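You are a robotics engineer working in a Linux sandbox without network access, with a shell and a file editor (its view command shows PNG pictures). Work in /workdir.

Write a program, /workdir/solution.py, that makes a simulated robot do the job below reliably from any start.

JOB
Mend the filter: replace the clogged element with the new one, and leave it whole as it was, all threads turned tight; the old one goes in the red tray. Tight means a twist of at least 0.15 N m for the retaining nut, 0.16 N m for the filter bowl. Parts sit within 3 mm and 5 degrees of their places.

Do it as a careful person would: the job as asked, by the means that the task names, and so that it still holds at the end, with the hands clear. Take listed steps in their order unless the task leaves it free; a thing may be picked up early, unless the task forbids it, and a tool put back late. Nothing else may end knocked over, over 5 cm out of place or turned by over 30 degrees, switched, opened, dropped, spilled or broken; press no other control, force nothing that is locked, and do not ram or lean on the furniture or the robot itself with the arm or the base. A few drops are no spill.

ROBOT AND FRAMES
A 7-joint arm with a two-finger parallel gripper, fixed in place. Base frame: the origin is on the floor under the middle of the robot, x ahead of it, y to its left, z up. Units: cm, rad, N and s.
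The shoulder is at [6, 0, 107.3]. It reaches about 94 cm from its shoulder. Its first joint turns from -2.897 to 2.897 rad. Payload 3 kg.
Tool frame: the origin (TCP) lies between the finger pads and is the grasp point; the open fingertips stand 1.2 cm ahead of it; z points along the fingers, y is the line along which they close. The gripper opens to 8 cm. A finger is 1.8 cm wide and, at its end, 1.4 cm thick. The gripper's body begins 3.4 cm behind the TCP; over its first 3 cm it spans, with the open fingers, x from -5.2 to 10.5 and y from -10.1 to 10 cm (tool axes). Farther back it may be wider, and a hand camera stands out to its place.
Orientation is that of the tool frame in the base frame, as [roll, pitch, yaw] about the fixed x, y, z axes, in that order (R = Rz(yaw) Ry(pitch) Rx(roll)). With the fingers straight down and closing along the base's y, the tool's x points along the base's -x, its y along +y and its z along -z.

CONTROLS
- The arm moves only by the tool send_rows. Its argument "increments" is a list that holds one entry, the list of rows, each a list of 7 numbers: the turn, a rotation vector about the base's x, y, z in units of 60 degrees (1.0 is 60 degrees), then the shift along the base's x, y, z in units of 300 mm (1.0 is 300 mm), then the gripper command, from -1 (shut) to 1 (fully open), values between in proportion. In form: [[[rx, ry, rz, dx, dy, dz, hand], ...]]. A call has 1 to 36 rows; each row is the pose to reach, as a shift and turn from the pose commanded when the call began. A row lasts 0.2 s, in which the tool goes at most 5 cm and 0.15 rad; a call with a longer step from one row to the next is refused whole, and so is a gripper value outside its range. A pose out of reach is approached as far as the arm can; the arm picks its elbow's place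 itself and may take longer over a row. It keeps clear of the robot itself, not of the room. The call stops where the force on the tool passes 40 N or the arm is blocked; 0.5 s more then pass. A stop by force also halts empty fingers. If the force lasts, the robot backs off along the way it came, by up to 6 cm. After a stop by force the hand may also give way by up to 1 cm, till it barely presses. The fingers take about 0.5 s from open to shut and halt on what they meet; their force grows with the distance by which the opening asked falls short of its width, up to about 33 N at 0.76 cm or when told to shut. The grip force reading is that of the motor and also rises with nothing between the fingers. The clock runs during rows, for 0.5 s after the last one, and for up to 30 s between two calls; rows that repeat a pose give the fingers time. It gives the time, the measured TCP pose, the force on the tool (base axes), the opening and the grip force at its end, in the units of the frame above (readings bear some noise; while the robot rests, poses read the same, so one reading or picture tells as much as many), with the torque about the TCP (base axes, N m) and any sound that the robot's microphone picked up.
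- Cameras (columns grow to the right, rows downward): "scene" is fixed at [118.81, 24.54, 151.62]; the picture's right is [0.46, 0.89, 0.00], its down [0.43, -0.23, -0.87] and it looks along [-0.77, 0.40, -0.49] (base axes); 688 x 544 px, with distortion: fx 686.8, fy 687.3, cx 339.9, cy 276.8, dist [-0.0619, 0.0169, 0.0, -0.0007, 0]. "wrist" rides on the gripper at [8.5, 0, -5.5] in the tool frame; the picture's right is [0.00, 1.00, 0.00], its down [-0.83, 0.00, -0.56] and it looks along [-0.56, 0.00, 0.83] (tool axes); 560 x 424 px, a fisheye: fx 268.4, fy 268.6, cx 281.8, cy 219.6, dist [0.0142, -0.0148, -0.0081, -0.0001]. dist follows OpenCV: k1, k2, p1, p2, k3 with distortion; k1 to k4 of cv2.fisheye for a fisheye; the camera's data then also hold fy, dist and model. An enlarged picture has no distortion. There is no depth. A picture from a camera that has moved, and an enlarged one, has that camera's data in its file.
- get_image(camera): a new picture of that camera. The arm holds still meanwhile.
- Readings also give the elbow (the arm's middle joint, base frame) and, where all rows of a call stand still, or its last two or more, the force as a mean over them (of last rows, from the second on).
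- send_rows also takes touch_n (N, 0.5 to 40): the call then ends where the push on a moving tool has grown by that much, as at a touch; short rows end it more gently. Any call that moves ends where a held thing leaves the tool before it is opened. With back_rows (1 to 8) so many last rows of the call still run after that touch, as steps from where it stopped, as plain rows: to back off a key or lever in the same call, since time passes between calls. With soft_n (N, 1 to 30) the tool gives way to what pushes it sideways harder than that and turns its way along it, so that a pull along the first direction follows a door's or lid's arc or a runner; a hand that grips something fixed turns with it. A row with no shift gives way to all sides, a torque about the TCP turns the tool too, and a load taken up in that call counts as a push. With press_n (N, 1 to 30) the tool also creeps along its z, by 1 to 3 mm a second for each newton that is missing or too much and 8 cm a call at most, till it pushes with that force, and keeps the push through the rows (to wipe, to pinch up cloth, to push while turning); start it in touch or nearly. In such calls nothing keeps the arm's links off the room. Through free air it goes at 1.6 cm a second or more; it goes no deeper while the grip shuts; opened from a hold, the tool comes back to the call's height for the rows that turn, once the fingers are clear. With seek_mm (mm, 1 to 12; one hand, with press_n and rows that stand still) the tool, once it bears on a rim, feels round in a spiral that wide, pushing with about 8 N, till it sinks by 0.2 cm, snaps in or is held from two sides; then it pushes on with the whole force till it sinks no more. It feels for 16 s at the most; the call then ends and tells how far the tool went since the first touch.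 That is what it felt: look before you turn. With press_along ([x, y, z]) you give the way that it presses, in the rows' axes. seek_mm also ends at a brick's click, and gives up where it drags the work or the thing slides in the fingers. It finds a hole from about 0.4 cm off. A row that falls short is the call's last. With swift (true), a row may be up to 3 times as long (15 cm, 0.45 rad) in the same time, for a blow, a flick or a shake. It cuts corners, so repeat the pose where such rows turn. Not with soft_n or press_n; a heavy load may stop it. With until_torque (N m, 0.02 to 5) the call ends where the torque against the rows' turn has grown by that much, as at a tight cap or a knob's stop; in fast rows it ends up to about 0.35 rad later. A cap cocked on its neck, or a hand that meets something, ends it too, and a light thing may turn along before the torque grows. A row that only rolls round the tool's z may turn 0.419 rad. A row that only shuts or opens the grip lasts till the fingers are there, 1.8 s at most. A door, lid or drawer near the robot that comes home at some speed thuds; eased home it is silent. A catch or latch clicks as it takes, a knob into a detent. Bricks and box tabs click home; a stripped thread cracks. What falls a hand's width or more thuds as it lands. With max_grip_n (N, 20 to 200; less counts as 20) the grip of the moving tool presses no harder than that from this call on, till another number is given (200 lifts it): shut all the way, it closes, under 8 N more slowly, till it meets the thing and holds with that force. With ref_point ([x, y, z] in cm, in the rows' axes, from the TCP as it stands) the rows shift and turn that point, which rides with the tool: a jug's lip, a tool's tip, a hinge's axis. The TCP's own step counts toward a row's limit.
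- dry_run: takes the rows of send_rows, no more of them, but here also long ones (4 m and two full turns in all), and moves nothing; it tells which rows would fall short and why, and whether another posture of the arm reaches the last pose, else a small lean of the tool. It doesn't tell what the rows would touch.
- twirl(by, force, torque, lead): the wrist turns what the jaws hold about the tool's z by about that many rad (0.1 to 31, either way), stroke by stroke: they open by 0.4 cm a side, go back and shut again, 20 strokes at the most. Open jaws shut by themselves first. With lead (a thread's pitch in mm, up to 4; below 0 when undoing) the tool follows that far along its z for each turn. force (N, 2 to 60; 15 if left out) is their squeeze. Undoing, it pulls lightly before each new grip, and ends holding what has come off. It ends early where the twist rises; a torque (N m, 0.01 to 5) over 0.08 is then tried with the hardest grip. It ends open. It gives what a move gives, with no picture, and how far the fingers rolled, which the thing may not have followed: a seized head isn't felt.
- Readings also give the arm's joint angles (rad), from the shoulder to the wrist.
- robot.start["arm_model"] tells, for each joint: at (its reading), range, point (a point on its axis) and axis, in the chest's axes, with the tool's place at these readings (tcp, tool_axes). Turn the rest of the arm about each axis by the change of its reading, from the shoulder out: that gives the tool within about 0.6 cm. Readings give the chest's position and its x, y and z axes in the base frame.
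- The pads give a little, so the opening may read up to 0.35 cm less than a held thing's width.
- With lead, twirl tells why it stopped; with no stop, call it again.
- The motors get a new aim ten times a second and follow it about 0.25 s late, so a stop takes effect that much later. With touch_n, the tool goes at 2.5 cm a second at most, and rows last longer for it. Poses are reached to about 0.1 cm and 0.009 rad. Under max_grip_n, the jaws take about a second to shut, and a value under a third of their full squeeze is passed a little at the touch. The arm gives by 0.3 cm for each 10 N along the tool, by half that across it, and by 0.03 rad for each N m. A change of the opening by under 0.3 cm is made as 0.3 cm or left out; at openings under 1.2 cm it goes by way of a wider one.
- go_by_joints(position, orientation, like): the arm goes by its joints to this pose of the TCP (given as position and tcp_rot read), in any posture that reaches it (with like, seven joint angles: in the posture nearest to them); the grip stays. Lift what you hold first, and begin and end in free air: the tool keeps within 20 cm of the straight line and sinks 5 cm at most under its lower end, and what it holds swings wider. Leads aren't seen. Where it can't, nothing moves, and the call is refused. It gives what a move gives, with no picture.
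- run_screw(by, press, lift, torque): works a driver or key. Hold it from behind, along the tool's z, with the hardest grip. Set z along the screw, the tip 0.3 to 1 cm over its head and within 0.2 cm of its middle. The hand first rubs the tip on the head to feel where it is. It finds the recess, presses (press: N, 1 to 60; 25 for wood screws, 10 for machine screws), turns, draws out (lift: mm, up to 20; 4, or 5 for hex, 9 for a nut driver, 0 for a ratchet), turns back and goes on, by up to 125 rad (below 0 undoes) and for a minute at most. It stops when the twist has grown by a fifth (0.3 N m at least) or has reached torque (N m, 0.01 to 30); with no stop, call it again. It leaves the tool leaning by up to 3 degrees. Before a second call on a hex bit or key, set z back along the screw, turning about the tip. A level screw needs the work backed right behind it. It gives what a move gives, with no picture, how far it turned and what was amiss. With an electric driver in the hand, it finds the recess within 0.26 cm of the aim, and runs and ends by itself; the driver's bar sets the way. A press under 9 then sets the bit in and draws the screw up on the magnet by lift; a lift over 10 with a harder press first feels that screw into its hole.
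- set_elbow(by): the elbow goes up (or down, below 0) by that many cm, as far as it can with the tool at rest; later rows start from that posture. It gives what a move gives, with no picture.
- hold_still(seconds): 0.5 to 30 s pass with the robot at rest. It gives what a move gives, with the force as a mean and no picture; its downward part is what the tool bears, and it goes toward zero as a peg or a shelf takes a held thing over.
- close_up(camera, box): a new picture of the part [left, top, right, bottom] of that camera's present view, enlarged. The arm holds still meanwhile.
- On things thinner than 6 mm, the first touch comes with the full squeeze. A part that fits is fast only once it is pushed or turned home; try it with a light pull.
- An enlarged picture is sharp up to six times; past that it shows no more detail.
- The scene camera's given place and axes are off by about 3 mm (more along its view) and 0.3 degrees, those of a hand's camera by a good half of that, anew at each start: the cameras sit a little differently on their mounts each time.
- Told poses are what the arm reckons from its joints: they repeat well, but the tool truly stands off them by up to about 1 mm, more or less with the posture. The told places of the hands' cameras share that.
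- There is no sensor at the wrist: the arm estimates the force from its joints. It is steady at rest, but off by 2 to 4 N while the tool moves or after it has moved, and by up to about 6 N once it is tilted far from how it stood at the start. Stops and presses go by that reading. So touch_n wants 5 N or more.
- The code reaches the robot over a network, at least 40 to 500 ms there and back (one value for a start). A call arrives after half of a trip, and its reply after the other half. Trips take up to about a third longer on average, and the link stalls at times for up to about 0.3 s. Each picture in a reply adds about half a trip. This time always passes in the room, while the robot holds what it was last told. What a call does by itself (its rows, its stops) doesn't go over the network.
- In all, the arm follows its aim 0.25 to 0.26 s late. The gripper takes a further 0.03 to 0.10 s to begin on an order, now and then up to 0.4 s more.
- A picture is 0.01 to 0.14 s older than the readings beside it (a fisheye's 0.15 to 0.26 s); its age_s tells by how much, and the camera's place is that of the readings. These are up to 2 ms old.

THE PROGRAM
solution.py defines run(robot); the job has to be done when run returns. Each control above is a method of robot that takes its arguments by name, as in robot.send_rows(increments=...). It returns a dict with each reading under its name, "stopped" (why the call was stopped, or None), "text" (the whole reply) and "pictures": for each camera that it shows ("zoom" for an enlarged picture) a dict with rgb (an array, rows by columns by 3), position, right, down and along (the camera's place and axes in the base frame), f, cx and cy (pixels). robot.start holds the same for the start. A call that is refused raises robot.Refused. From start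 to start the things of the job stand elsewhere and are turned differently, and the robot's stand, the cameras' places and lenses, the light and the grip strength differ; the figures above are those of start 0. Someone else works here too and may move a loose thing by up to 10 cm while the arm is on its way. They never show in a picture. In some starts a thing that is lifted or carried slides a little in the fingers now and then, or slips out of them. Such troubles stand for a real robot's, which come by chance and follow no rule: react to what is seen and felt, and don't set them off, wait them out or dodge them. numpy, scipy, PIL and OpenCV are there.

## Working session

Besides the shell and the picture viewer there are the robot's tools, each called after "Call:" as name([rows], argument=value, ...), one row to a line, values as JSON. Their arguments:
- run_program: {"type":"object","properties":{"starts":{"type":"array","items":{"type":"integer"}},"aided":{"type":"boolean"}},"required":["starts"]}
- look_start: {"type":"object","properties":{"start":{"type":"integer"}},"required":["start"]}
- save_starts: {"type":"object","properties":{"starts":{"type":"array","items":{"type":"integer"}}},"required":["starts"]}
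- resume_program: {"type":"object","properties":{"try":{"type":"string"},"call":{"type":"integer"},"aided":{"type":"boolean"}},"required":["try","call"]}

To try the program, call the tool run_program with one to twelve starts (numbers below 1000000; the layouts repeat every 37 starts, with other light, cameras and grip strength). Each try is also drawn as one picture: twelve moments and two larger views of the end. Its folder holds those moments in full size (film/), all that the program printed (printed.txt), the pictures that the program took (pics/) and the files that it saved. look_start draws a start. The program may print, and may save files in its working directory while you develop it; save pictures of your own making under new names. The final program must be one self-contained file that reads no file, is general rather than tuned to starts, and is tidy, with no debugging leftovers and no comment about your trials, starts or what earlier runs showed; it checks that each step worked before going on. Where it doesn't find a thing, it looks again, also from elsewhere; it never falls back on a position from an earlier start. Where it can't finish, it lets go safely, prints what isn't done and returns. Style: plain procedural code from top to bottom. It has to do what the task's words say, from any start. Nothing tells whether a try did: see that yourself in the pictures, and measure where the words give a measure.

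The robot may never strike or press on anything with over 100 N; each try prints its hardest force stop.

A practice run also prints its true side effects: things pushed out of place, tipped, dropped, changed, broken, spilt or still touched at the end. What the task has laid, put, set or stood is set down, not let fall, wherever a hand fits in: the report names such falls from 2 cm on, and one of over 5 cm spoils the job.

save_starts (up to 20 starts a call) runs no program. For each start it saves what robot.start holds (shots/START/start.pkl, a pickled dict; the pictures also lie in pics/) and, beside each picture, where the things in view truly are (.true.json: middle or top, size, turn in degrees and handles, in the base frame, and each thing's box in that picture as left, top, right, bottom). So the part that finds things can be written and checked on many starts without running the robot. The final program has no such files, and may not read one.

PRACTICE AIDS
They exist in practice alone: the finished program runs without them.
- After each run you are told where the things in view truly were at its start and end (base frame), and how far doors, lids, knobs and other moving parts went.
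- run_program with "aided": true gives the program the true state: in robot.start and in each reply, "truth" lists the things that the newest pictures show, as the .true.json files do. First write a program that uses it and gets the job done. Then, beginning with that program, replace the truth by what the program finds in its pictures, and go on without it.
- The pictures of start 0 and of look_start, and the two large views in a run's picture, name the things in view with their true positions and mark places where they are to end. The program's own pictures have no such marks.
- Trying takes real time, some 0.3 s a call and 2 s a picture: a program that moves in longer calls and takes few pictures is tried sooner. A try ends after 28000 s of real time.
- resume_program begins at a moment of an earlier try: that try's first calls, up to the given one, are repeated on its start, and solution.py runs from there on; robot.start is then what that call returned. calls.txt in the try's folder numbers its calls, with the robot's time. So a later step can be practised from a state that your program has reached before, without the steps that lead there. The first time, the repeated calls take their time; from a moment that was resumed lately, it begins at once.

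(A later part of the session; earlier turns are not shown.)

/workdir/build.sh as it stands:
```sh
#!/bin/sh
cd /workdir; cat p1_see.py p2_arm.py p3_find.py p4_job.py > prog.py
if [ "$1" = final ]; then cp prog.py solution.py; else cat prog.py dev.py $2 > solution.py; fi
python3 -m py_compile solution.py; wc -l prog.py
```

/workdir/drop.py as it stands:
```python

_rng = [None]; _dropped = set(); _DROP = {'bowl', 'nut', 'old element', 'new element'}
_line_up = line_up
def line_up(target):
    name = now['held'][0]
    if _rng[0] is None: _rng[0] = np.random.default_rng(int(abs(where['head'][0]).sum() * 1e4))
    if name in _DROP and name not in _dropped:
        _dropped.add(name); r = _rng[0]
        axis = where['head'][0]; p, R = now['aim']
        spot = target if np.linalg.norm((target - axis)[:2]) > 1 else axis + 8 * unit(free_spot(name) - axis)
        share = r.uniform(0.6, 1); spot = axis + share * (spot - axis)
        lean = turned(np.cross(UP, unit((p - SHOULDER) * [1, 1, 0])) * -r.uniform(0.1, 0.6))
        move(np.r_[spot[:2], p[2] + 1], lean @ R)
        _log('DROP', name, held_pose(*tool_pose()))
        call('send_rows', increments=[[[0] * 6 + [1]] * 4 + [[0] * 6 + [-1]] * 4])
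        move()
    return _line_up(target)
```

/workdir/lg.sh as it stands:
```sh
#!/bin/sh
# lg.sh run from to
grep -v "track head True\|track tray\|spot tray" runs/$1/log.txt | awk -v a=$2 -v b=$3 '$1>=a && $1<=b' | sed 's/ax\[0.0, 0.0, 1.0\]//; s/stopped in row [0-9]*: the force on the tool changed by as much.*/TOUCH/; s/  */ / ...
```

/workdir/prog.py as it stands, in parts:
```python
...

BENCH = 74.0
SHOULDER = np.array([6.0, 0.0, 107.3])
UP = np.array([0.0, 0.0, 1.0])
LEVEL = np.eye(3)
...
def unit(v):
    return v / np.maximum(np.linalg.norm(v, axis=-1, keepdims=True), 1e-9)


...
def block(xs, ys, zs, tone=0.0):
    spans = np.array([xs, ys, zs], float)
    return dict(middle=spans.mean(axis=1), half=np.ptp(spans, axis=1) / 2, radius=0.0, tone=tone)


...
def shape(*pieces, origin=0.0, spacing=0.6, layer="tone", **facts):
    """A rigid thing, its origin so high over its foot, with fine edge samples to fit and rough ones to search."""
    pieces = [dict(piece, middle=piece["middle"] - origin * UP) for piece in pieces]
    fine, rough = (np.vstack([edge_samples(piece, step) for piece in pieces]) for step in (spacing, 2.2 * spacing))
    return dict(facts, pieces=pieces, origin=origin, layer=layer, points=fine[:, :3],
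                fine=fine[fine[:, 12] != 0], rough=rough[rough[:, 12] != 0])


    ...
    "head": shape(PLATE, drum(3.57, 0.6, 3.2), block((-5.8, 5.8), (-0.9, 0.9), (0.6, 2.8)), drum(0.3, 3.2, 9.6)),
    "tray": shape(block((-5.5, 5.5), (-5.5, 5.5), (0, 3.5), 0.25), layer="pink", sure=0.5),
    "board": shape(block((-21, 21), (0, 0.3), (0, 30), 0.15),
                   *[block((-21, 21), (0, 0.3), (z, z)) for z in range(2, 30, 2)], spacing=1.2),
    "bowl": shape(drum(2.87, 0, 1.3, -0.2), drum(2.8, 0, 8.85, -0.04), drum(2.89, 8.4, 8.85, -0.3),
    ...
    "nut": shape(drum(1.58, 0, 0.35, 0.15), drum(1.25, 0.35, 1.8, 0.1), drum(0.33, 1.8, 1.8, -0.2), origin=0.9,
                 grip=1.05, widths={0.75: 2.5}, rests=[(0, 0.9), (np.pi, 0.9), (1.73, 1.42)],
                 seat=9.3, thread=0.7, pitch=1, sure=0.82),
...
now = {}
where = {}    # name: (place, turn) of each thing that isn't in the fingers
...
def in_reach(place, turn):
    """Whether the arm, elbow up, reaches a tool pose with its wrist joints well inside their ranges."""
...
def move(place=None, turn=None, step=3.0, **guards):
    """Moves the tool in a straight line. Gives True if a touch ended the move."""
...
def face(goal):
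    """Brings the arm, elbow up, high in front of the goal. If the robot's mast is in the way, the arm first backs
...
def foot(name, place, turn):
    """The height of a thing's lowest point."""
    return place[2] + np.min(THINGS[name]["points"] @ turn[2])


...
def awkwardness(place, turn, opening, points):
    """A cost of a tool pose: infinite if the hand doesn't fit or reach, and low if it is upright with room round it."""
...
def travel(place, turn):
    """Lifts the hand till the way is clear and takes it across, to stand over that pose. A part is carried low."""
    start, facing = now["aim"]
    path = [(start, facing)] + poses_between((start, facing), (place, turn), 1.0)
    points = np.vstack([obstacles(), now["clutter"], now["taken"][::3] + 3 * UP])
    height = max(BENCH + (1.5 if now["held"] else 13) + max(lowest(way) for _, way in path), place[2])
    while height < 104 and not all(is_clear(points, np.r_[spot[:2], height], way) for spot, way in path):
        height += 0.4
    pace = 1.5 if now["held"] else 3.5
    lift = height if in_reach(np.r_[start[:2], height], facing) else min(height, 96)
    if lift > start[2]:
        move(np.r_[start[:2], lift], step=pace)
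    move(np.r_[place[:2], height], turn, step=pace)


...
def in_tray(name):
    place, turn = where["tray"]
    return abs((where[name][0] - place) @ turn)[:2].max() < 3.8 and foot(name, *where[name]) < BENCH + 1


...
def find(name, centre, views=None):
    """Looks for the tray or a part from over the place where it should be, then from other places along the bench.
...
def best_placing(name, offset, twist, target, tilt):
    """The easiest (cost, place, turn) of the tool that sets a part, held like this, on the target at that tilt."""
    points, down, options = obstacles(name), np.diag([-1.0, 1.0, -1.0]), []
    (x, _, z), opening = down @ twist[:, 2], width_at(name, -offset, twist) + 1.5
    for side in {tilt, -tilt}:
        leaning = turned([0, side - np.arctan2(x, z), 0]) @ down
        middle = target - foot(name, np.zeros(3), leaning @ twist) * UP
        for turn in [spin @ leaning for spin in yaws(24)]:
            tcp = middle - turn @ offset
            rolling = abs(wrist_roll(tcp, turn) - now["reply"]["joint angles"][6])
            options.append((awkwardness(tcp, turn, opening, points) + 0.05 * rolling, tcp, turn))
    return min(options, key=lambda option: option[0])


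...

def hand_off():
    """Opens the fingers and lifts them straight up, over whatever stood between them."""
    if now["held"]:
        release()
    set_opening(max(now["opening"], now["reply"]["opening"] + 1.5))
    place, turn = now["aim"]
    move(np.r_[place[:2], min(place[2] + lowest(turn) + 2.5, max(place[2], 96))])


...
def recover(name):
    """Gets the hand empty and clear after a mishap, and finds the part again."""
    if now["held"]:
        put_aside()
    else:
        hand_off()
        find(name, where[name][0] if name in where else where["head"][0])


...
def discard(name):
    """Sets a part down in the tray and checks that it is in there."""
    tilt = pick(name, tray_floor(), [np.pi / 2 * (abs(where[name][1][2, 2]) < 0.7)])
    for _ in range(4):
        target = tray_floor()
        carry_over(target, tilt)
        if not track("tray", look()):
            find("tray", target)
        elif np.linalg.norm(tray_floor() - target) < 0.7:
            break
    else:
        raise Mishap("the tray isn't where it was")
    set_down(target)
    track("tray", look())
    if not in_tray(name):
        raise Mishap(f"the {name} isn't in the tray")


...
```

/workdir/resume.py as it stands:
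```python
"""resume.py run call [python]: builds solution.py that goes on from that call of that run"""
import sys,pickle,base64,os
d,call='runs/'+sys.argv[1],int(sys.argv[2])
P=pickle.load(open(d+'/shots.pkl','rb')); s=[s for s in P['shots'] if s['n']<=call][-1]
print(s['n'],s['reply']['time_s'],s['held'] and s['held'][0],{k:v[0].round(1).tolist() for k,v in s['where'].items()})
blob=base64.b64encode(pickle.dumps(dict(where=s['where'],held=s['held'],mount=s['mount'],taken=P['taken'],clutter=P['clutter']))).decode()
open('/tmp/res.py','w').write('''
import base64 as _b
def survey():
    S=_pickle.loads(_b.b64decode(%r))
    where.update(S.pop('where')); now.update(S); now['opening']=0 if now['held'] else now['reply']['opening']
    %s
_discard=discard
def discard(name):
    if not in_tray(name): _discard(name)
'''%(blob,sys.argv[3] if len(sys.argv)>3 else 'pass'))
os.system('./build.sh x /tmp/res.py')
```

```bash
cd /workdir && echo == 92; ./lg.sh 036_start92 700 900 170 | grep -E "spot|grip|TOUCH|! (put_on|reach)|track nut" | head -16; echo == 97; ./lg.sh 036_start97 480 1000 160 | grep -E "DROP|spot|grip|TOUCH|! discard|False|make_room" | head -26
```

```text
== 92
 728.7 * send_rows (24.79 73.09 81.54) op 3.93 F (-2.10 0.10 2.60) T -0.03 q3 1.0 q7 0.3 el 111 TOUCH
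 730.9 free spot nut [9.69,63.01,74.0]
 730.9 grip [13.2,68.96,75.81] ax[-0.02,0.42,-0.91] roll -3.32 tilt 1.70
 741.2 track nut True 0.80 ([13.21,68.19,75.41] ax[-0.06,0.99,-0.16]) true [13.3,68.3,75.4] tilt 99 yaw -5.0
 745.7 track nut True 0.90 ([13.24,68.21,75.41] ax[-0.02,0.99,-0.16]) true [13.3,68.3,75.4] tilt 99 yaw -5.0
 749.0 track nut True 0.60 ([13.24,68.17,75.41] ax[-0.07,0.98,-0.16]) true [13.3,68.3,75.4] tilt 99 yaw -5.0
 751.6 * send_rows (13.25 68.94 78.38) op 4.94 F (-2.70 0.60 2.40) T -0.23 q3 1.1 q7 -2.4 el 111 TOUCH
 751.6 ! reach_round Mishap('the hand met something on its way to the nut')
 751.6 ! put_on Mishap('the hand met something on its way to the nut')
 767.8 spot nut (1.00 [13.27,68.21,75.37] ax[-0.05,0.99,-0.16]) true [13.3,68.3,75.4] tilt 99 yaw -5.0
 767.8 free spot nut [9.69,63.01,74.0]
 767.8 grip [13.24,68.95,75.77] ax[-0.02,0.42,-0.91] roll -3.33 tilt 1.70
 789.1 track nut True 1.00 ([13.22,68.14,75.37] ax[-0.03,0.99,-0.16]) true [13.3,68.3,75.4] tilt 99 yaw -5.0
 793.6 track nut True 0.79 ([13.26,68.2,75.37] ax[-0.06,0.99,-0.16]) true [13.3,68.3,75.4] tilt 99 yaw -5.0
 796.9 track nut True 0.71 ([13.25,68.12,75.37] ax[-0.06,0.99,-0.16]) true [13.3,68.3,75.4] tilt 99 yaw -5.0
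 799.5 * send_rows (13.16 68.88 78.29) op 4.94 F (-0.10 0.70 2.90) T -0.12 q3 1.0 q7 -2.4 el 114 TOUCH
== 97
 509.9 free spot nut [15.74,62.96,74.0]
 520.2 DROP nut ([20.25,66.43,86.35] ax[-0.05,-0.3,0.95])
 544.5 spot nut (0.98 [17.63,65.66,75.47] ax[0.05,-0.99,-0.15]) true [17.6,65.7,75.4] tilt 99 yaw -4.0
 544.5 grip [29.74,72.91,81.57] ax[-0.02,0.08,-1.0] roll -0.59 tilt 0.00
 585.2 DROP old element ([18.25,74.95,88.06] ax[-0.03,-0.29,0.96])
 589.5 ! discard Mishap('the old element slipped out of the fingers')
 610.2 spot old element (0.63 [12.06,77.32,76.38] ax[-1.0,0.0,0.01]) true [12.1,77.4,76.4] tilt 90 yaw 90.0
 610.2 > make_room old element
 610.2 free spot nut [13.69,62.98,74.0]
 610.2 grip [17.45,64.94,75.89] ax[0.14,0.56,-0.82] roll -3.03 tilt 0.70
 610.2 free spot nut [13.69,62.98,74.0]
 610.2 grip [17.45,64.94,75.89] ax[0.14,0.56,-0.82] roll -3.03 tilt 0.70
 641.5 free spot nut [13.69,62.98,74.0]
 661.9 * send_rows (13.78 63.06 76.50) op 3.09 F (0.80 -0.50 1.80) T 0.01 q3 0.1 q7 -0.1 el 126 TOUCH
 682.5 spot nut (0.99 [14.26,62.2,74.95] ax[-0.0,0.0,1.0]) true [14.3,62.3,74.9] tilt 0 yaw -142.0
 682.5 ! discard Mishap('the hand had no room to take the old element')
 702.7 spot old element (0.60 [12.26,78.13,77.17] ax[1.0,-0.01,0.1]) true [12.1,77.4,76.4] tilt 90 yaw 90.0
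 702.7 grip [12.26,78.13,77.24] ax[0.09,-0.0,-1.0] roll -1.61 tilt 1.57
 719.8 track old element False 0.40 ([12.26,78.13,77.17] ax[1.0,-0.01,0.1]) true [12.1,77.4,76.4] tilt 90 yaw 90.0
 719.8 ! discard Mishap("the old element isn't where it was")
 739.1 spot old element (0.60 [12.13,78.11,77.15] ax[1.0,-0.0,-0.02]) true [12.1,77.4,76.4] tilt 90 yaw 90.0
 759.2 spot old element (0.60 [12.06,77.3,76.42] ax[1.0,-0.0,-0.01]) true [12.1,77.4,76.4] tilt 90 yaw 90.0
 759.2 > make_room old element
 759.2 free spot nut [11.69,63.98,74.0]
 759.2 grip [14.26,62.2,76.14] ax[0.04,0.17,-0.98] roll -3.00 tilt 0.00
 759.2 free spot nut [11.69,63.98,74.0]
```

```bash
cd /workdir && ./lg.sh 036_start84 700 1700 150 | grep -E "spot nut|grip|held nut" | grep -v "free spot" | head -24; ./lg.sh 036_start84 0 2200 170 | grep -B7 "! put_aside Mishap('something" | grep -E "grip|held|gap|TOUCH|free"
```

```text
 713.1 grip [20.73,61.98,76.29] ax[0.2,0.46,-0.87] roll -2.89 tilt 0.50
 760.8 grip [20.39,62.3,76.29] ax[0.13,0.4,-0.91] roll 0.09 tilt 0.40
 835.9 grip [11.74,57.93,78.46] ax[0.04,-0.17,-0.98] roll -0.34 tilt 0.00
 878.4 grip [32.5,61.07,75.74] ax[0.0,0.17,-0.98] roll -0.44 tilt 1.60
 902.5 held nut ([0.77,-0.0,0.16] ax[-0.94,-0.0,0.34]) score 0.54 ([42.75,57.92,79.54] ax[0.0,1.0,0.07]) true [42.7,57.9,79.5] tilt 86 yaw 177.0
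 926.7 spot nut (0.99 [42.84,58.42,75.42] ax[-0.01,0.99,-0.15]) true [42.8,58.4,75.4] tilt 99 yaw -173.0
 926.7 grip [42.83,59.16,75.62] ax[-0.0,0.09,-1.0] roll -0.58 tilt 1.60
 961.1 held nut ([0.63,0.01,0.01] ax[-0.97,-0.0,0.24]) score 0.36 ([42.81,58.03,78.5] ax[0.01,0.99,0.17]) true [42.8,58.0,78.4] tilt 81 yaw 174.0
 985.3 spot nut (0.99 [42.79,58.51,75.46] ax[0.02,0.99,-0.15]) true [42.7,58.5,75.4] tilt 99 yaw -174.0
 985.3 grip [42.81,59.25,75.66] ax[0.0,0.09,-1.0] roll -0.55 tilt 1.60
1019.9 held nut ([0.71,-0.01,0.12] ax[-0.97,0.0,0.23]) score 0.53 ([42.75,58.04,78.39] ax[-0.0,0.99,0.17]) true [42.7,58.0,78.3] tilt 82 yaw 174.0
1045.2 spot nut (0.99 [42.8,58.5,75.43] ax[-0.02,0.99,-0.15]) true [42.7,58.5,75.4] tilt 99 yaw -173.0
1068.6 spot nut (0.99 [42.82,58.5,75.39] ax[-0.0,0.99,-0.16]) true [42.7,58.5,75.4] tilt 99 yaw -173.0
1068.6 grip [42.81,59.24,75.59] ax[-0.0,0.09,-1.0] roll -0.57 tilt 1.60
1103.4 held nut ([0.76,-0.0,0.07] ax[-0.97,-0.0,0.24]) score 0.03 ([46.77,57.93,84.44] ax[0.0,0.98,0.17]) true [46.7,57.9,84.5] tilt 82 yaw 174.0
1129.2 spot nut (0.99 [46.89,58.56,75.49] ax[0.0,0.99,-0.16]) true [46.8,58.6,75.4] tilt 99 yaw -173.0
1129.2 grip [46.9,59.3,75.69] ax[0.0,0.09,-1.0] roll -0.62 tilt 1.60
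1164.2 held nut ([0.77,-0.0,0.12] ax[-0.97,0.01,0.25]) score 0.04 ([46.84,57.95,84.41] ax[-0.0,0.99,0.17]) true [46.8,58.0,84.3] tilt 80 yaw 172.0
1191.0 spot nut (1.00 [46.83,58.71,75.49] ax[0.03,0.99,-0.15]) true [46.8,58.7,75.4] tilt 99 yaw -173.0
1191.0 grip [46.85,59.46,75.75] ax[0.01,0.17,-0.98] roll -0.60 tilt 1.60
1226.7 held nut ([0.8,0.0,0.18] ax[-0.95,-0.0,0.32]) score 0.17 ([46.82,57.88,83.91] ax[0.0,1.0,0.07]) true [46.8,57.9,83.9] tilt 86 yaw 178.0
1254.4 spot nut (1.00 [47.03,58.34,75.5] ax[0.09,0.98,-0.15]) true [46.9,58.3,75.4] tilt 99 yaw -178.0
1278.3 spot nut (1.00 [47.05,58.35,75.49] ax[0.1,0.98,-0.15]) true [46.9,58.3,75.4] tilt 99 yaw -178.0
1278.3 grip [47.13,59.08,75.76] ax[0.02,0.17,-0.98] roll -0.54 tilt 1.60
 796.3 free spot new element [15.79,57.99,74.0]
 804.1 held new element ([-0.99,0.0,0.76] ax[0.9,0.0,-0.43]) score 0.48 ([15.68,58.08,85.99] ax[-0.19,0.05,0.98]) true [16.0,58.1,84.9] tilt 12 yaw 9.0
 811.5 * send_rows (15.78 58.02 79.28) op 3.86 F (1.40 -2.20 -0.50) T -0.01 q3 0.9 q7 1.1 el 120 TOUCH
 811.5 lower gap 1.09
```

```bash
cd /workdir && python3 - <<'E'
def sub(f,a,b):
    s=open(f).read(); assert s.count(a)==1,(f,a,s.count(a)); open(f,'w').write(s.replace(a,b))
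sub('p2_arm.py','''    lift = height if in_reach(np.r_[start[:2], height], facing) else min(height, 96)
    if lift > start[2]:
        move(np.r_[start[:2], lift], step=pace)
''','''    if start[2] < min(height, OVERHEAD):
        move(np.r_[start[:2], min(height, OVERHEAD)], step=pace)
''')
sub('p1_see.py','''BENCH = 74.0
''','''BENCH = 74.0
OVERHEAD = 97.0     # the hand is over everything on the bench from this height on
''')
sub('p4_job.py','max(place[2], 96))])','max(place[2], OVERHEAD))])')
sub('p4_job.py','''        hand_off()
        find(name, where''','''        hand_off()
        if now["aim"][0][2] > OVERHEAD - 2:
            face(where["head"][0])
        find(name, where''')
sub('p4_job.py','"""Gets the hand empty and clear after a mishap, and finds the part again."""',
    '"""Gets the hand empty and clear after a mishap, mends the arm\'s posture if it can, and finds the part again."""')
sub('p1_see.py','''    "tray": shape(block((-5.5, 5.5), (-5.5, 5.5), (0, 3.5), 0.25), layer="pink", sure=0.5),
''','''    "tray": shape(block((-5.5, 5.5), (-5.5, 5.5), (0, 3.5), 0.25),
                  *[block((-5.5, 5.5), (-5.5, 5.5), (z, z)) for z in (0.9, 1.8, 2.7)], layer="pink", sure=0.5),
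''')
sub('p1_see.py','widths={0.75: 2.5},','widths={0.75: 2.5, -0.4: 3.1},')
sub('p3_find.py','foot(name, *where[name]) < BENCH + 1\n','foot(name, *where[name]) < BENCH + 2\n')
sub('p4_job.py','''    """Sets a part down in the tray and checks that it is in there."""
''','''    """Sets a part down in the tray and checks that it is in there. If it has fallen in and the hand can't take it
    again, it stays as it lies."""
    if now["attempt"] > 1 and in_tray(name):
        return
''')
sub('p4_job.py','''    """The easiest (cost, place, turn) of the tool that sets a part, held like this, on the target at that tilt."""
''','''    """The easiest (cost, place, turn) of the tool that sets a part, held like this, on the target at that tilt. A
    part is best laid with its top toward the robot, as it is easiest to stand up from there."""
''')
sub('p4_job.py','''            options.append((awkwardness(tcp, turn, opening, points) + 0.05 * rolling, tcp, turn))
''','''            away = (tilt > 1) * (1 + turn @ twist[:, 2] @ unit((target - SHOULDER) * [1, 1, 0]))
            options.append((awkwardness(tcp, turn, opening, points) + 0.05 * rolling + 3 * away, tcp, turn))
''')
E
./build.sh x drop.py; awk 'length>120 {print FILENAME":"FNR": "$0}' prog.py; sed -i 's/_DROP = {.*}/_DROP = {"nut", "old element", "new element", "bowl"}/' drop.py; grep -n "^THINGS" -A22 prog.py | tail -16; grep -n "def discard" -A4 resume.py | head -3
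for s in 75 92 97 84; do echo $s; grep -E "DROP" runs/036_start$s/log.txt | awk '{print $1,$3}' | tr '\n' ' '; done; grep -E " (443.0|440.2|437.6) s" runs/036_start75/calls.txt; grep -E " (728.7|730.9) s" runs/036_start92/calls.txt; grep -E " (87[5-8].[0-9]) s" runs/036_start84/calls.txt
```

```text
1171 prog.py
104-                  drum(1.58, 8.85, 11, -0.2), origin=5.5, grip=5.0, widths={5.0: 3.3, 2.0: 5.7, -1.0: 5.7, -4.0: 5.7},
105-                  rests=[(0, 5.5), (np.pi / 2, 2.88)], seat=8.7, thread=0.55, pitch=2, sure=0.55),
106-    "nut": shape(drum(1.58, 0, 0.35, 0.15), drum(1.25, 0.35, 1.8, 0.1), drum(0.33, 1.8, 1.8, -0.2), origin=0.9,
107-                 grip=1.05, widths={0.75: 2.5, -0.4: 3.1}, rests=[(0, 0.9), (np.pi, 0.9), (1.73, 1.42)],
108-                 seat=9.3, thread=0.7, pitch=1, sure=0.82),
109-    "old element": shape(drum(1.98, 0, 5.2, -0.4), origin=2.6, grip=1.7, widths={0.0: 3.95, 1.4: 3.95},
110-                         rests=[(0, 2.6), (np.pi / 2, 1.98)], seat=5.8, thread=0.0, sure=0.6),
111-    "new element": shape(drum(1.98, 0, 0.4, -0.25), drum(1.85, 0.4, 4.8, -0.08), drum(1.98, 4.8, 5.2, -0.45),
112-                         origin=2.6, grip=1.7, widths={1.4: 3.95, 0.0: 3.95}, rests=[(0, 2.6), (np.pi / 2, 1.98)],
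113-                         seat=5.8, thread=0.0, sure=0.6),
114-}
115-
116-
117-# ---------------------------------------------------------------- pictures
118-
119-def as_view(picture):
14:def discard(name):
15-    if not in_tray(name): _discard(name)
16-'''%(blob,sys.argv[3] if len(sys.argv)>3 else 'pass'))
75
176.8 bowl 433.7 nut 92
175.9 bowl 437.8 nut 490.9 old 570.0 new 97
239.8 bowl 520.2 nut 585.2 old 84
211.9 bowl 478.1 nut 534.4 old 647.5 new 117 437.6 s send_rows
119 440.2 s send_rows
121 443.0 s send_rows
279 728.7 s send_rows
281 730.9 s send_rows
282 730.9 s get_image
344 876.2 s send_rows
345 877.2 s send_rows
346 878.4 s send_rows
347 878.5 s get_image
```

```bash
cd /workdir && python3 - <<'E'
def sub(f,a,b):
    s=open(f).read(); assert s.count(a)==1,(f,a,s.count(a)); open(f,'w').write(s.replace(a,b))
sub('p4_job.py','''        if now["aim"][0][2] > OVERHEAD - 2:
''','''        if now["attempt"] > 1 and now["aim"][0][2] > OVERHEAD - 2:
''')
sub('p4_job.py','"""Gets the hand empty and clear after a mishap, mends the arm\'s posture if it can, and finds the part again."""',
    '"""Gets the hand empty and clear after a mishap, resets the arm\'s posture after several, and finds the part."""')
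E
python3 resume.py 036_start92 282 "persist(put_on,'nut'); raise Trouble('test end')"
```

```text
1171 prog.py
282 730.9 None {'head': [24.7, 73.0, 74.0], 'board': [24.7, 97.0, 74.0], 'tray': [9.5, 75.2, 74.0], 'bowl': [38.6, 62.8, 76.8], 'nut': [13.2, 68.2, 75.4], 'old element': [9.6, 74.9, 77.0], 'new element': [24.8, 73.1, 79.8]}
```

Call:
resume_program(try="036_start92", call=282, aided=true)

```text
start 92: the program ran to its end; ended at 900 s after 92 calls; force stops 0; side effects: none; picture: runs/037_start92/film.png
truly, at the start (base frame, cm): new element middle [37.1, 76.3, 76.6], turned 108.0 degrees; retaining nut middle [24.7, 73.0, 83.3], turned 0.0 degrees; filter bowl middle [24.7, 73.0, 82.7], turned 0.0 degrees; clogged element middle [24.7, 73.0, 79.8], turned 0.0 degrees; red tray top [9.7, 75.0, 74.4], turned 180.0 degrees; lens clip middle [-11.5, 62.0, 74.9], turned 0.0 degrees; lens clip middle [-5.5, 62.0, 74.9], turned 0.0 degrees; long scan lens middle [-6.5, 69.5, 75.3], turned 0.0 degrees; polygon mirror middle [-9.5, 77.0, 74.6], turned 0.0 degrees
truly, at the end (base frame, cm): new element middle [24.8, 73.0, 79.8], turned 82.0 degrees; retaining nut middle [24.7, 73.0, 83.9], turned -66.0 degrees; filter bowl middle [38.7, 62.9, 76.9], turned -29.0 degrees; clogged element middle [9.7, 74.9, 77.0], turned 2.0 degrees; red tray top [9.7, 75.2, 74.4], turned -180.0 degrees; waste tray middle [9.7, 75.2, 75.7], turned 0.0 degrees; lens clip middle [-5.5, 62.0, 74.9], turned 0.0 degrees; clamp ring middle [-1.0, 77.0, 74.4], turned 180.0 degrees; long scan lens middle [-6.5, 69.5, 75.3], turned 0.0 degrees; lens clip middle [-11.5, 62.0, 74.9], turned 0.0 degrees; rotor nut middle [-1.0, 85.0, 74.8], turned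 0.0 degrees
truly, parts that move: air supply lever turns from 0 (shut) to 90 (open) degrees: 0 at the start, 0 to 0 on the way, 0 at the end
Stopped, as test end. Not done: take the bowl off; take the nut off; put the old element in the tray; put the new element on; screw the nut tight; screw the bowl tight; check that the old element is still in the tray.
```

```bash
cd /workdir && ./build.sh x drop.py
```

```text
1171 prog.py
```

Call:
run_program(starts=[75,84,97,88,101,108], aided=true)

```text
start 75: the program ran to its end; ended at 1209 s after 460 calls; force stops 0; side effects: element old was dropped, not set down; picture: runs/038_start75/film.png
truly, at the start (base frame, cm): new element middle [34.2, 62.1, 76.6], turned -8.0 degrees; retaining nut middle [12.5, 62.4, 83.3], turned -45.0 degrees; filter bowl middle [12.5, 62.4, 82.7], turned -45.0 degrees; clogged element middle [12.5, 62.4, 79.8], turned -45.0 degrees; red tray top [3.3, 74.5, 74.4], turned 135.0 degrees; air supply lever middle [42.6, 48.0, 81.7], turned to 0.0 degrees (shut 0.0, open 90.0); hose plug middle [31.6, 34.0, 74.7], turned -133.0 degrees; hose plug middle [37.1, 39.5, 74.7], turned -133.0 degrees; hose plug middle [36.1, 35.1, 74.7], turned -133.0 degrees; hose plug middle [30.5, 29.6, 74.7], turned -133.0 degrees; hose plug middle [41.6, 40.6, 74.7], turned -133.0 degrees
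truly, at the end (base frame, cm): new element middle [12.5, 62.5, 79.8], turned -6.0 degrees; retaining nut middle [12.5, 62.4, 83.3], turned 82.0 degrees; filter bowl middle [12.5, 62.4, 82.7], turned 59.0 degrees; clogged element middle [3.3, 74.6, 77.0], turned 135.0 degrees; red tray top [3.1, 74.6, 74.4], turned 134.0 degrees; waste tray middle [3.1, 74.6, 75.7], turned -46.0 degrees; clamp ring middle [-2.8, 83.4, 74.4], turned 135.0 degrees; lens clip middle [-16.6, 76.0, 74.9], turned -45.0 degrees; long scan lens middle [-12.0, 82.0, 75.3], turned -45.0 degrees; leaflet middle [24.0, 88.2, 87.3], turned -43.0 degrees; rotor nut middle [2.8, 89.1, 74.8], turned -45.0 degrees; lens clip middle [-20.9, 80.3, 74.9], turned -45.0 degrees; polygon mirror middle [-8.8, 89.4, 74.6], turned -45.0 degrees; beam sensor middle [-3.2, 95.1, 75.5], turned -45.0 degrees
truly, parts that move: air supply lever turns from 0 (shut) to 90 (open) degrees: 0 at the start, 0 to 0 on the way, 0 at the end
Trying again, as the bowl slipped out of the fingers.
Trying again, as the hand has no room to put the nut down.
Trying again, as the nut slipped out of the fingers.
Trying again, as the old element slipped out of the fingers.
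Trying again, as the new element slipped out of the fingers.
Trying again, as something is in the way of the bowl.
The filter is mended: new element in, nut and bowl tight, old element in the tray.

start 84: the program ran to its end; ended at 1321 s after 506 calls; force stops 0; side effects: element old was dropped, not set down; picture: runs/038_start84/film.png
truly, at the start (base frame, cm): new element middle [35.7, 58.5, 76.6], turned 5.0 degrees; retaining nut middle [29.7, 68.0, 83.3], turned 0.0 degrees; filter bowl middle [29.7, 68.0, 82.7], turned 0.0 degrees; clogged element middle [29.7, 68.0, 79.8], turned 0.0 degrees; red tray top [14.7, 70.0, 74.4], turned 180.0 degrees
truly, at the end (base frame, cm): new element middle [29.7, 68.0, 79.8], turned 56.0 degrees; retaining nut middle [29.7, 68.0, 83.3], turned -126.0 degrees; filter bowl middle [29.7, 68.0, 82.7], turned 24.0 degrees; clogged element middle [14.8, 70.0, 77.0], turned -105.0 degrees; red tray top [14.7, 70.0, 74.4], turned 180.0 degrees; waste tray middle [14.7, 70.0, 75.7], turned 0.0 degrees; lens clip middle [-0.5, 57.0, 74.9], turned 0.0 degrees; long scan lens middle [-1.5, 64.5, 75.3], turned 0.0 degrees; clamp ring middle [4.0, 72.0, 74.4], turned 180.0 degrees; lens clip middle [-6.5, 57.0, 74.9], turned 0.0 degrees; rotor nut middle [4.0, 80.0, 74.8], turned 0.0 degrees; polygon mirror middle [-4.5, 72.0, 74.6], turned 0.0 degrees; beam sensor middle [-4.5, 80.0, 75.5], turned 0.0 degrees; leaflet middle [23.0, 94.5, 87.3], turned -3.0 degrees
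truly, parts that move: air supply lever turns from 0 (shut) to 90 (open) degrees: 0 at the start, 0 to 0 on the way, 0 at the end
Trying again, as the bowl slipped out of the fingers.
Trying again, as the nut slipped out of the fingers.
Trying again, as the old element slipped out of the fingers.
Trying again, as the new element slipped out of the fingers.
Trying again, as the new element doesn't go onto the filter.
Trying again, as the bowl slipped out of the fingers.
Trying again, as the bowl slipped out of the fingers.
The filter is mended: new element in, nut and bowl tight, old element in the tray.

start 97: the program ran to its end; ended at 1700 s after 553 calls; force stops 0; side effects: element old was dropped, not set down; picture: runs/038_start97/film.png
truly, at the start (base frame, cm): new element middle [56.0, 63.2, 76.6], turned 109.0 degrees; retaining nut middle [29.7, 73.0, 83.3], turned 0.0 degrees; filter bowl middle [29.7, 73.0, 82.7], turned 0.0 degrees; clogged element middle [29.7, 73.0, 79.8], turned 0.0 degrees; red tray top [14.7, 75.0, 74.4], turned 180.0 degrees
truly, at the end (base frame, cm): new element middle [22.0, 69.0, 76.2], turned -169.0 degrees; retaining nut middle [14.6, 67.5, 74.9], turned 16.0 degrees; filter bowl middle [48.2, 67.1, 79.5], turned -100.0 degrees; clogged element middle [14.7, 75.0, 77.0], turned 0.0 degrees; red tray top [14.5, 75.1, 74.4], turned 179.0 degrees; lens clip middle [-0.5, 62.0, 74.9], turned 0.0 degrees; waste tray middle [14.5, 75.1, 75.7], turned -1.0 degrees; long scan lens middle [-1.5, 69.5, 75.3], turned 0.0 degrees; clamp ring middle [4.0, 77.0, 74.4], turned 180.0 degrees; lens clip middle [-6.5, 62.0, 74.9], turned 0.0 degrees; polygon mirror middle [-4.5, 77.0, 74.6], turned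 0.0 degrees; rotor nut middle [4.0, 85.0, 74.8], turned 0.0 degrees; beam sensor middle [-4.5, 85.0, 75.5], turned 0.0 degrees
truly, parts that move: air supply lever turns from 0 (shut) to 90 (open) degrees: 0 at the start, 0 to 0 on the way, 0 at the end
Trying again, as the bowl slipped out of the fingers.
Trying again, as the nut slipped out of the fingers.
Trying again, as the old element slipped out of the fingers.
Trying again, as the new element slipped out of the fingers.
Trying again, as the hand had no room to take the new element.
Trying again, as the hand had no room to take the new element.
Trying again, as the hand had no room to take the new element.
Trying again, as the nut slipped out of the fingers.
Trying again, as the nut isn't where it was.
Trying again, as the nut isn't where it was.
Trying again, as the nut isn't where it was.
Trying again, as the nut isn't where it was.
Trying again, as the nut isn't where it was.
Stopped, as the nut isn't where it was. Not done: put the new element on; screw the nut tight; screw the bowl tight; check that the old element is still in the tray.

start 88: the program ran to its end; ended at 2323 s after 847 calls; force stops 0; side effects: none; picture: runs/038_start88/film.png
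truly, at the start (base frame, cm): new element middle [36.5, 57.9, 76.6], turned -138.0 degrees; retaining nut middle [29.7, 68.0, 83.3], turned 0.0 degrees; filter bowl middle [29.7, 68.0, 82.7], turned 0.0 degrees; clogged element middle [29.7, 68.0, 79.8], turned 0.0 degrees; red tray top [14.7, 70.0, 74.4], turned 180.0 degrees; lens clip middle [-0.5, 57.0, 74.9], turned 0.0 degrees; long scan lens middle [-1.5, 64.5, 75.3], turned 0.0 degrees; waste tray middle [14.7, 70.0, 75.7], turned 0.0 degrees; lens clip middle [-6.5, 57.0, 74.9], turned 0.0 degrees; clamp ring middle [4.0, 72.0, 74.4], turned 180.0 degrees; polygon mirror middle [-4.5, 72.0, 74.6], turned 0.0 degrees; rotor nut middle [4.0, 80.0, 74.8], turned 0.0 degrees
truly, at the end (base frame, cm): new element middle [29.8, 68.0, 79.8], turned -135.0 degrees; retaining nut middle [29.7, 68.0, 83.3], turned 53.0 degrees; filter bowl middle [29.7, 68.0, 82.7], turned 90.0 degrees; clogged element middle [14.4, 71.3, 77.0], turned -148.0 degrees; red tray top [14.2, 71.4, 74.4], turned -175.0 degrees; waste tray middle [14.2, 71.4, 75.7], turned 5.0 degrees; lens clip middle [-0.5, 57.0, 74.9], turned 0.0 degrees; long scan lens middle [-1.5, 64.5, 75.3], turned 0.0 degrees; clamp ring middle [4.0, 72.0, 74.4], turned 180.0 degrees; lens clip middle [-6.5, 57.0, 74.9], turned 0.0 degrees; rotor nut middle [4.0, 80.0, 74.8], turned 0.0 degrees; polygon mirror middle [-4.5, 72.0, 74.6], turned 0.0 degrees; beam sensor middle [-4.5, 80.0, 75.5], turned 0.0 degrees; leaflet middle [20.2, 96.6, 87.3], turned 4.0 degrees
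truly, parts that move: air supply lever turns from 0 (shut) to 90 (open) degrees: 0 at the start, 0 to 0 on the way, 0 at the end
Trying again, as the bowl slipped out of the fingers.
Trying again, as the nut slipped out of the fingers.
Trying again, as the old element slipped out of the fingers.
Trying again, as the tray isn't where it was.
Trying again, as the tray isn't where it was.
Trying again, as the tray isn't where it was.
Trying again, as something is in the way of the old element.
Trying again, as something is in the way of the old element.
Trying again, as something is in the way of the old element.
Trying again, as something is in the way of the old element.
Trying again, as the new element slipped out of the fingers.
Trying again, as the nut isn't where it was.
The filter is mended: new element in, nut and bowl tight, old element in the tray.

start 101: the program ran to its end; ended at 1406 s after 541 calls; force stops 0; side effects: none; picture: runs/038_start101/film.png
truly, at the start (base frame, cm): new element middle [16.8, 81.6, 76.6], turned -158.0 degrees; retaining nut middle [24.7, 68.0, 83.3], turned 0.0 degrees; filter bowl middle [24.7, 68.0, 82.7], turned 0.0 degrees; clogged element middle [24.7, 68.0, 79.8], turned 0.0 degrees; red tray top [9.7, 70.0, 74.4], turned 180.0 degrees; lens clip middle [-5.5, 57.0, 74.9], turned 0.0 degrees
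truly, at the end (base frame, cm): new element middle [24.7, 68.0, 79.8], turned -131.0 degrees; retaining nut middle [24.7, 68.0, 83.3], turned 52.0 degrees; filter bowl middle [24.7, 68.0, 82.7], turned 68.0 degrees; clogged element middle [9.9, 70.0, 77.0], turned 91.0 degrees; red tray top [9.9, 69.9, 74.4], turned -177.0 degrees; waste tray middle [9.9, 69.9, 75.7], turned 3.0 degrees; lens clip middle [-5.5, 57.0, 74.9], turned 0.0 degrees; long scan lens middle [-6.5, 64.5, 75.3], turned 0.0 degrees; clamp ring middle [-1.0, 72.0, 74.4], turned 180.0 degrees; rotor nut middle [-1.0, 80.0, 74.8], turned 0.0 degrees; lens clip middle [-11.5, 57.0, 74.9], turned 0.0 degrees; polygon mirror middle [-9.5, 72.0, 74.6], turned 0.0 degrees; beam sensor middle [-9.5, 80.0, 75.5], turned 0.0 degrees; leaflet middle [18.3, 97.2, 87.3], turned -2.0 degrees
truly, parts that move: air supply lever turns from 0 (shut) to 90 (open) degrees: 0 at the start, 0 to 0 on the way, 0 at the end
Trying again, as the bowl slipped out of the fingers.
Trying again, as the nut slipped out of the fingers.
Trying again, as the old element slipped out of the fingers.
Trying again, as the new element slipped out of the fingers.
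The filter is mended: new element in, nut and bowl tight, old element in the tray.

start 108: the program ran to its end; ended at 1491 s after 555 calls; force stops 0; side effects: element old was dropped, not set down; picture: runs/038_start108/film.png
truly, at the start (base frame, cm): new element middle [37.8, 68.8, 76.6], turned -35.0 degrees; retaining nut middle [14.7, 68.0, 83.3], turned 0.0 degrees; filter bowl middle [14.7, 68.0, 82.7], turned 0.0 degrees; clogged element middle [14.7, 68.0, 79.8], turned 0.0 degrees; red tray top [-0.3, 70.0, 74.4], turned 180.0 degrees; lens clip middle [-15.5, 57.0, 74.9], turned 0.0 degrees; waste tray middle [-0.3, 70.0, 75.7], turned 0.0 degrees; long scan lens middle [-16.5, 64.5, 75.3], turned 0.0 degrees; lens clip middle [-21.5, 57.0, 74.9], turned 0.0 degrees; clamp ring middle [-11.0, 72.0, 74.4], turned 180.0 degrees
truly, at the end (base frame, cm): new element middle [14.8, 68.0, 79.8], turned 13.0 degrees; retaining nut middle [14.7, 68.0, 83.3], turned -151.0 degrees; filter bowl middle [14.7, 68.0, 82.7], turned 27.0 degrees; clogged element middle [-2.8, 71.5, 77.0], turned 0.0 degrees; red tray top [-0.3, 70.0, 74.4], turned 180.0 degrees; waste tray middle [-0.3, 70.0, 75.7], turned 0.0 degrees; lens clip middle [-15.5, 57.0, 74.9], turned 0.0 degrees; clamp ring middle [-11.0, 72.0, 74.4], turned 180.0 degrees; long scan lens middle [-16.5, 64.5, 75.3], turned 0.0 degrees; rotor nut middle [-11.0, 80.0, 74.8], turned 0.0 degrees; lens clip middle [-21.5, 57.0, 74.9], turned 0.0 degrees; polygon mirror middle [-19.5, 72.0, 74.6], turned 0.0 degrees; beam sensor middle [-19.5, 80.0, 75.5], turned 0.0 degrees
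truly, parts that move: air supply lever turns from 0 (shut) to 90 (open) degrees: 0 at the start, 0 to 0 on the way, 0 at the end
Trying again, as the bowl slipped out of the fingers.
Trying again, as the nut slipped out of the fingers.
Trying again, as the old element slipped out of the fingers.
Trying again, as the old element isn't where it was.
Trying again, as the new element slipped out of the fingers.
Trying again, as the bowl slipped out of the fingers.
Trying again, as the bowl isn't where it was.
The filter is mended: new element in, nut and bowl tight, old element in the tray.
```

```bash
cd /workdir && echo == 88; sed 's/ax\[0.0, 0.0, 1.0\]//; s/stopped in row [0-9]*: the force on the tool changed by as much.*/TOUCH/; s/  */ /g; s/, /,/g' runs/038_start88/log.txt | awk '/DROP old/{f=1} f' | grep -E "tray|grip|held|TOUCH|gap|! discard" | cut -c1-165 | head -30
```

```text
== 88
 553.6 ! discard Mishap('the old element slipped out of the fingers')
 575.1 grip [23.14,72.8,76.56] ax[0.0,0.0,-1.0] roll 1.47 tilt 1.57
 619.4 held old element ([-1.42,0.01,0.11] ax[1.0,-0.0,0.01]) score 0.87 ([14.81,70.03,81.81] ax[0.5,-0.87,0.0]) true [14.8,70.0,81.9] tilt 91 yaw -149.0
 622.6 spot tray (0.68 [14.78,70.73,74.0] ) true [14.7,70.0,74.4] tilt None yaw -180.0
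 622.6 track tray True 0.68 ([14.78,70.73,74.0] ) true [14.7,70.0,74.4] tilt None yaw -180.0
 624.9 held old element ([-1.43,0.01,0.1] ax[1.0,-0.0,0.01]) score 0.89 ([14.77,70.75,79.09] ax[0.5,-0.86,0.0]) true [14.8,70.7,79.2] tilt 91 yaw -149.0
 624.9 spot tray (0.30 [14.93,63.88,74.0] ) true [14.7,70.0,74.4] tilt None yaw -180.0
 624.9 track tray False 0.30 ([14.78,70.73,74.0] ) true [14.7,70.0,74.4] tilt None yaw -180.0
 624.9 > find tray [14.78,70.73,74.4]
 646.2 spot tray (0.88 [14.78,69.97,74.0] ) true [14.7,70.0,74.4] tilt None yaw -180.0
 652.3 held old element ([-1.4,-0.03,0.08] ax[1.0,-0.0,0.01]) score 0.88 ([14.77,69.9,80.3] ax[0.51,-0.86,-0.0]) true [14.8,69.9,80.3] tilt 90 yaw -149.0
 654.4 spot tray (0.30 [14.78,65.46,74.0] ) true [14.7,70.0,74.4] tilt None yaw -180.0
 654.4 track tray False 0.30 ([14.78,69.97,74.0] ) true [14.7,70.0,74.4] tilt None yaw -180.0
 654.4 > find tray [14.78,69.97,74.4]
 674.9 spot tray (0.84 [14.78,69.96,74.0] ) true [14.7,70.0,74.4] tilt None yaw -180.0
 680.8 held old element ([-1.41,-0.01,0.12] ax[1.0,-0.0,0.01]) score 0.91 ([14.67,69.91,80.21] ax[0.51,-0.86,-0.01]) true [14.7,69.9,80.3] tilt 90 yaw -149.0
 682.8 spot tray (0.10 [15.68,64.56,74.0] ) true [14.7,70.0,74.4] tilt None yaw -180.0
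 682.8 track tray False 0.10 ([14.78,69.96,74.0] ) true [14.7,70.0,74.4] tilt None yaw -180.0
 682.8 > find tray [14.78,69.96,74.4]
 703.4 spot tray (0.88 [14.79,69.96,74.0] ) true [14.7,70.0,74.4] tilt None yaw -180.0
 703.4 ! discard Mishap("the tray isn't where it was")
 712.5 held old element ([-1.49,-0.02,0.16] ax[1.0,-0.0,0.01]) score 0.89 ([13.71,59.97,80.85] ax[0.01,-0.84,0.54]) true [13.7,59.9,81.0] tilt 123 yaw -145.0
 718.9 * send_rows (13.71 58.87 77.82) op 3.86 F (-0.20 -1.00 -1.40) T 0.10 q3 0.4 q7 0.1 el 120 TOUCH
 718.9 lower gap -0.19
 740.5 grip [13.77,60.09,75.96] ax[0.0,0.0,-1.0] roll -3.27 tilt 1.57
 781.7 held old element ([0.04,-0.07,0.07] ax[1.0,0.0,-0.0]) score 0.78 ([14.81,69.85,80.3] ax[-0.71,-0.7,-0.0]) true [14.7,69.8,80.3] tilt 90 yaw -45.0
 783.7 spot tray (0.14 [13.93,64.24,74.0] ) true [14.7,70.0,74.4] tilt None yaw -180.0
 783.7 track tray False 0.14 ([14.79,69.96,74.0] ) true [14.7,70.0,74.4] tilt None yaw -180.0
 783.7 > find tray [14.79,69.96,74.4]
 802.3 spot tray (0.88 [14.77,69.94,74.0] ) true [14.7,70.0,74.4] tilt None yaw -180.0
```

```bash
cd /workdir && echo == 97; ./lg.sh 038_start97 1380 1700 150 | grep -E "spot|grip|False" | grep -v free | head -8; echo == 75; ./lg.sh 038_start75 0 1300 160 | grep -B6 -E "! put_aside Mishap\('(the hand has|something)" | grep -E "free|held|gap|TOUCH|grip"; echo == 84;  ./lg.sh 038_start84 0 1400 200 | grep -B9 -E "! put_on Mishap\(\"the new element doesn" | grep -E "held|gap|TOUCH|grip|send"
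```

```text
== 97
1388.9 track nut False 0.13 ([12.87,64.74,84.84] ax[0.65,0.75,-0.15]) true [14.6,67.5,74.9] tilt 0 yaw 16.0
1408.3 spot new element (0.48 [12.13,78.58,76.45] ax[-1.0,0.01,-0.0]) true [22.0,69.0,76.2] tilt 96 yaw -169.0
1437.8 spot new element (0.42 [7.18,76.56,76.68] ax[1.0,-0.03,-0.05]) true [22.0,69.0,76.2] tilt 96 yaw -169.0
1457.4 spot new element (0.69 [22.01,69.03,76.23] ax[0.51,0.85,0.12]) true [22.0,69.0,76.2] tilt 96 yaw -169.0
1457.4 grip [13.35,65.3,85.27] ax[-0.37,-0.43,-0.82] roll -2.54 tilt 0.60
1457.4 grip [13.35,65.3,85.27] ax[-0.37,-0.43,-0.82] roll -2.54 tilt 0.60
1483.5 track nut False 0.16 ([12.87,64.74,84.84] ax[0.65,0.75,-0.15]) true [14.6,67.5,74.9] tilt 0 yaw 16.0
1505.6 spot new element (0.74 [21.98,68.96,76.25] ax[-0.49,-0.87,-0.09]) true [22.0,69.0,76.2] tilt 96 yaw -169.0
== 75
 417.8 * twirl (12.64 62.47 85.41) op 2.50 F (1.00 0.20 -0.80) T -0.03 q3 1.0 q7 -3.4 el 124 it has come off its thread and is still held fingers rolled: -6.283
 419.8 free spot nut [20.63,72.53,74.0]
 964.5 free spot bowl [31.61,58.54,74.0]
 972.8 held bowl ([1.24,-0.01,1.79] ax[-0.87,0.01,-0.49]) score 0.87 ([31.6,58.58,86.5] ax[-0.1,0.02,0.99]) true [31.6,58.5,86.5] tilt 5 yaw 73.0
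 975.9 * send_rows (32.29 58.41 84.07) op 5.75 F (-1.20 -0.30 2.10) T 0.14 q3 0.8 q7 -2.1 el 118 TOUCH
 975.9 lower gap 2.25
== 84
 652.0 held new element ([0.23,0.0,1.89] ax[-0.06,0.01,-1.0]) score 0.33 ([29.76,67.99,86.84] ax[-0.01,0.0,1.0]) true [29.5,67.3,86.8] tilt 12 yaw 71.0
 654.5 * send_rows (29.99 68.13 88.33) op 3.89 F (-1.10 -0.60 1.20) T 0.07 q3 0.6 q7 0.2 el 124 TOUCH
 669.1 * send_rows (30.11 68.66 82.74) op 3.89 F (-1.30 0.00 0.90) T -0.02 q3 0.5 q7 0.2 el 121 stopped in row 5: it sank and bears again,or is held from t time_s: 669.1 | position: [30.11,68.66,82.74
 669.1 held new element ([0.23,0.0,1.89] ax[-0.06,0.01,-1.0]) score 0.24 ([30.11,68.61,80.83] ax[-0.02,-0.03,1.0]) true [29.8,68.1,80.8] tilt 6 yaw 72.0
```

```bash
cd /workdir && sed 's/ax\[0.0, 0.0, 1.0\]//; s/stopped in row [0-9]*: the force on the tool changed by as much.*/TOUCH/; s/  */ /g; s/, /,/g' runs/038_start88/log.txt | grep -B7 "! discard Mishap('something" | grep -E "track tray|held|TOUCH|gap" | cut -c1-165 | head -14
```

```text
(no output)
```

```bash
cd /workdir && sed 's/ax\[0.0, 0.0, 1.0\]//; s/stopped in row [0-9]*: the force on the tool changed by as much.*/TOUCH/; s/  */ /g; s/, /,/g' runs/038_start88/log.txt | grep -B7 "something is in" | grep -E "track tray|held|TOUCH|gap|free|!" | cut -c1-150 | head -20
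```

```text
1028.2 ! discard Mishap("the tray isn't where it was")
1028.2 free spot old element [14.74,74.97,74.0]
1036.5 held old element ([-2.52,0.03,1.57] ax[1.0,-0.0,-0.01]) score 0.77 ([14.84,74.95,81.91] ax[0.69,-0.19,0.7]) true [14.9,75.0,82.8] tilt 142 yaw 
1040.7 * send_rows (15.46 74.82 82.73) op 3.81 F (0.80 -2.50 1.20) T 0.25 q3 -0.4 q7 -1.1 el 110 TOUCH
1040.7 lower gap 2.62
1040.7 ! put_aside Mishap('something is in the way of the old element')
1040.7 ! recover Mishap('something is in the way of the old element')
1040.7 free spot old element [10.74,74.97,74.0]
1045.6 held old element ([-2.31,0.03,1.41] ax[1.0,-0.0,-0.01]) score 0.92 ([10.63,74.93,85.11] ax[0.3,0.0,0.96]) true [10.3,75.0,85.7] tilt 171 yaw -2
1052.5 * send_rows (10.08 75.01 82.49) op 3.81 F (1.10 -3.60 0.00) T 0.43 q3 -0.5 q7 -1.0 el 107 TOUCH
1052.5 lower gap 2.79
1052.5 ! put_aside Mishap('something is in the way of the old element')
1052.5 ! recover Mishap('something is in the way of the old element')
1052.5 free spot old element [12.74,74.97,74.0]
1056.3 held old element ([-2.36,0.04,1.46] ax[1.0,-0.0,-0.01]) score 0.90 ([12.78,75.01,85.4] ax[0.2,0.0,0.98]) true [12.4,75.0,86.0] tilt 177 yaw -26
1063.3 * send_rows (11.90 74.98 82.26) op 3.81 F (-0.80 -2.30 2.30) T 0.34 q3 -0.5 q7 -1.0 el 106 TOUCH
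1063.3 lower gap 2.71
1063.3 ! put_aside Mishap('something is in the way of the old element')
1063.3 ! recover Mishap('something is in the way of the old element')
1063.3 free spot old element [16.74,73.97,74.0]
```

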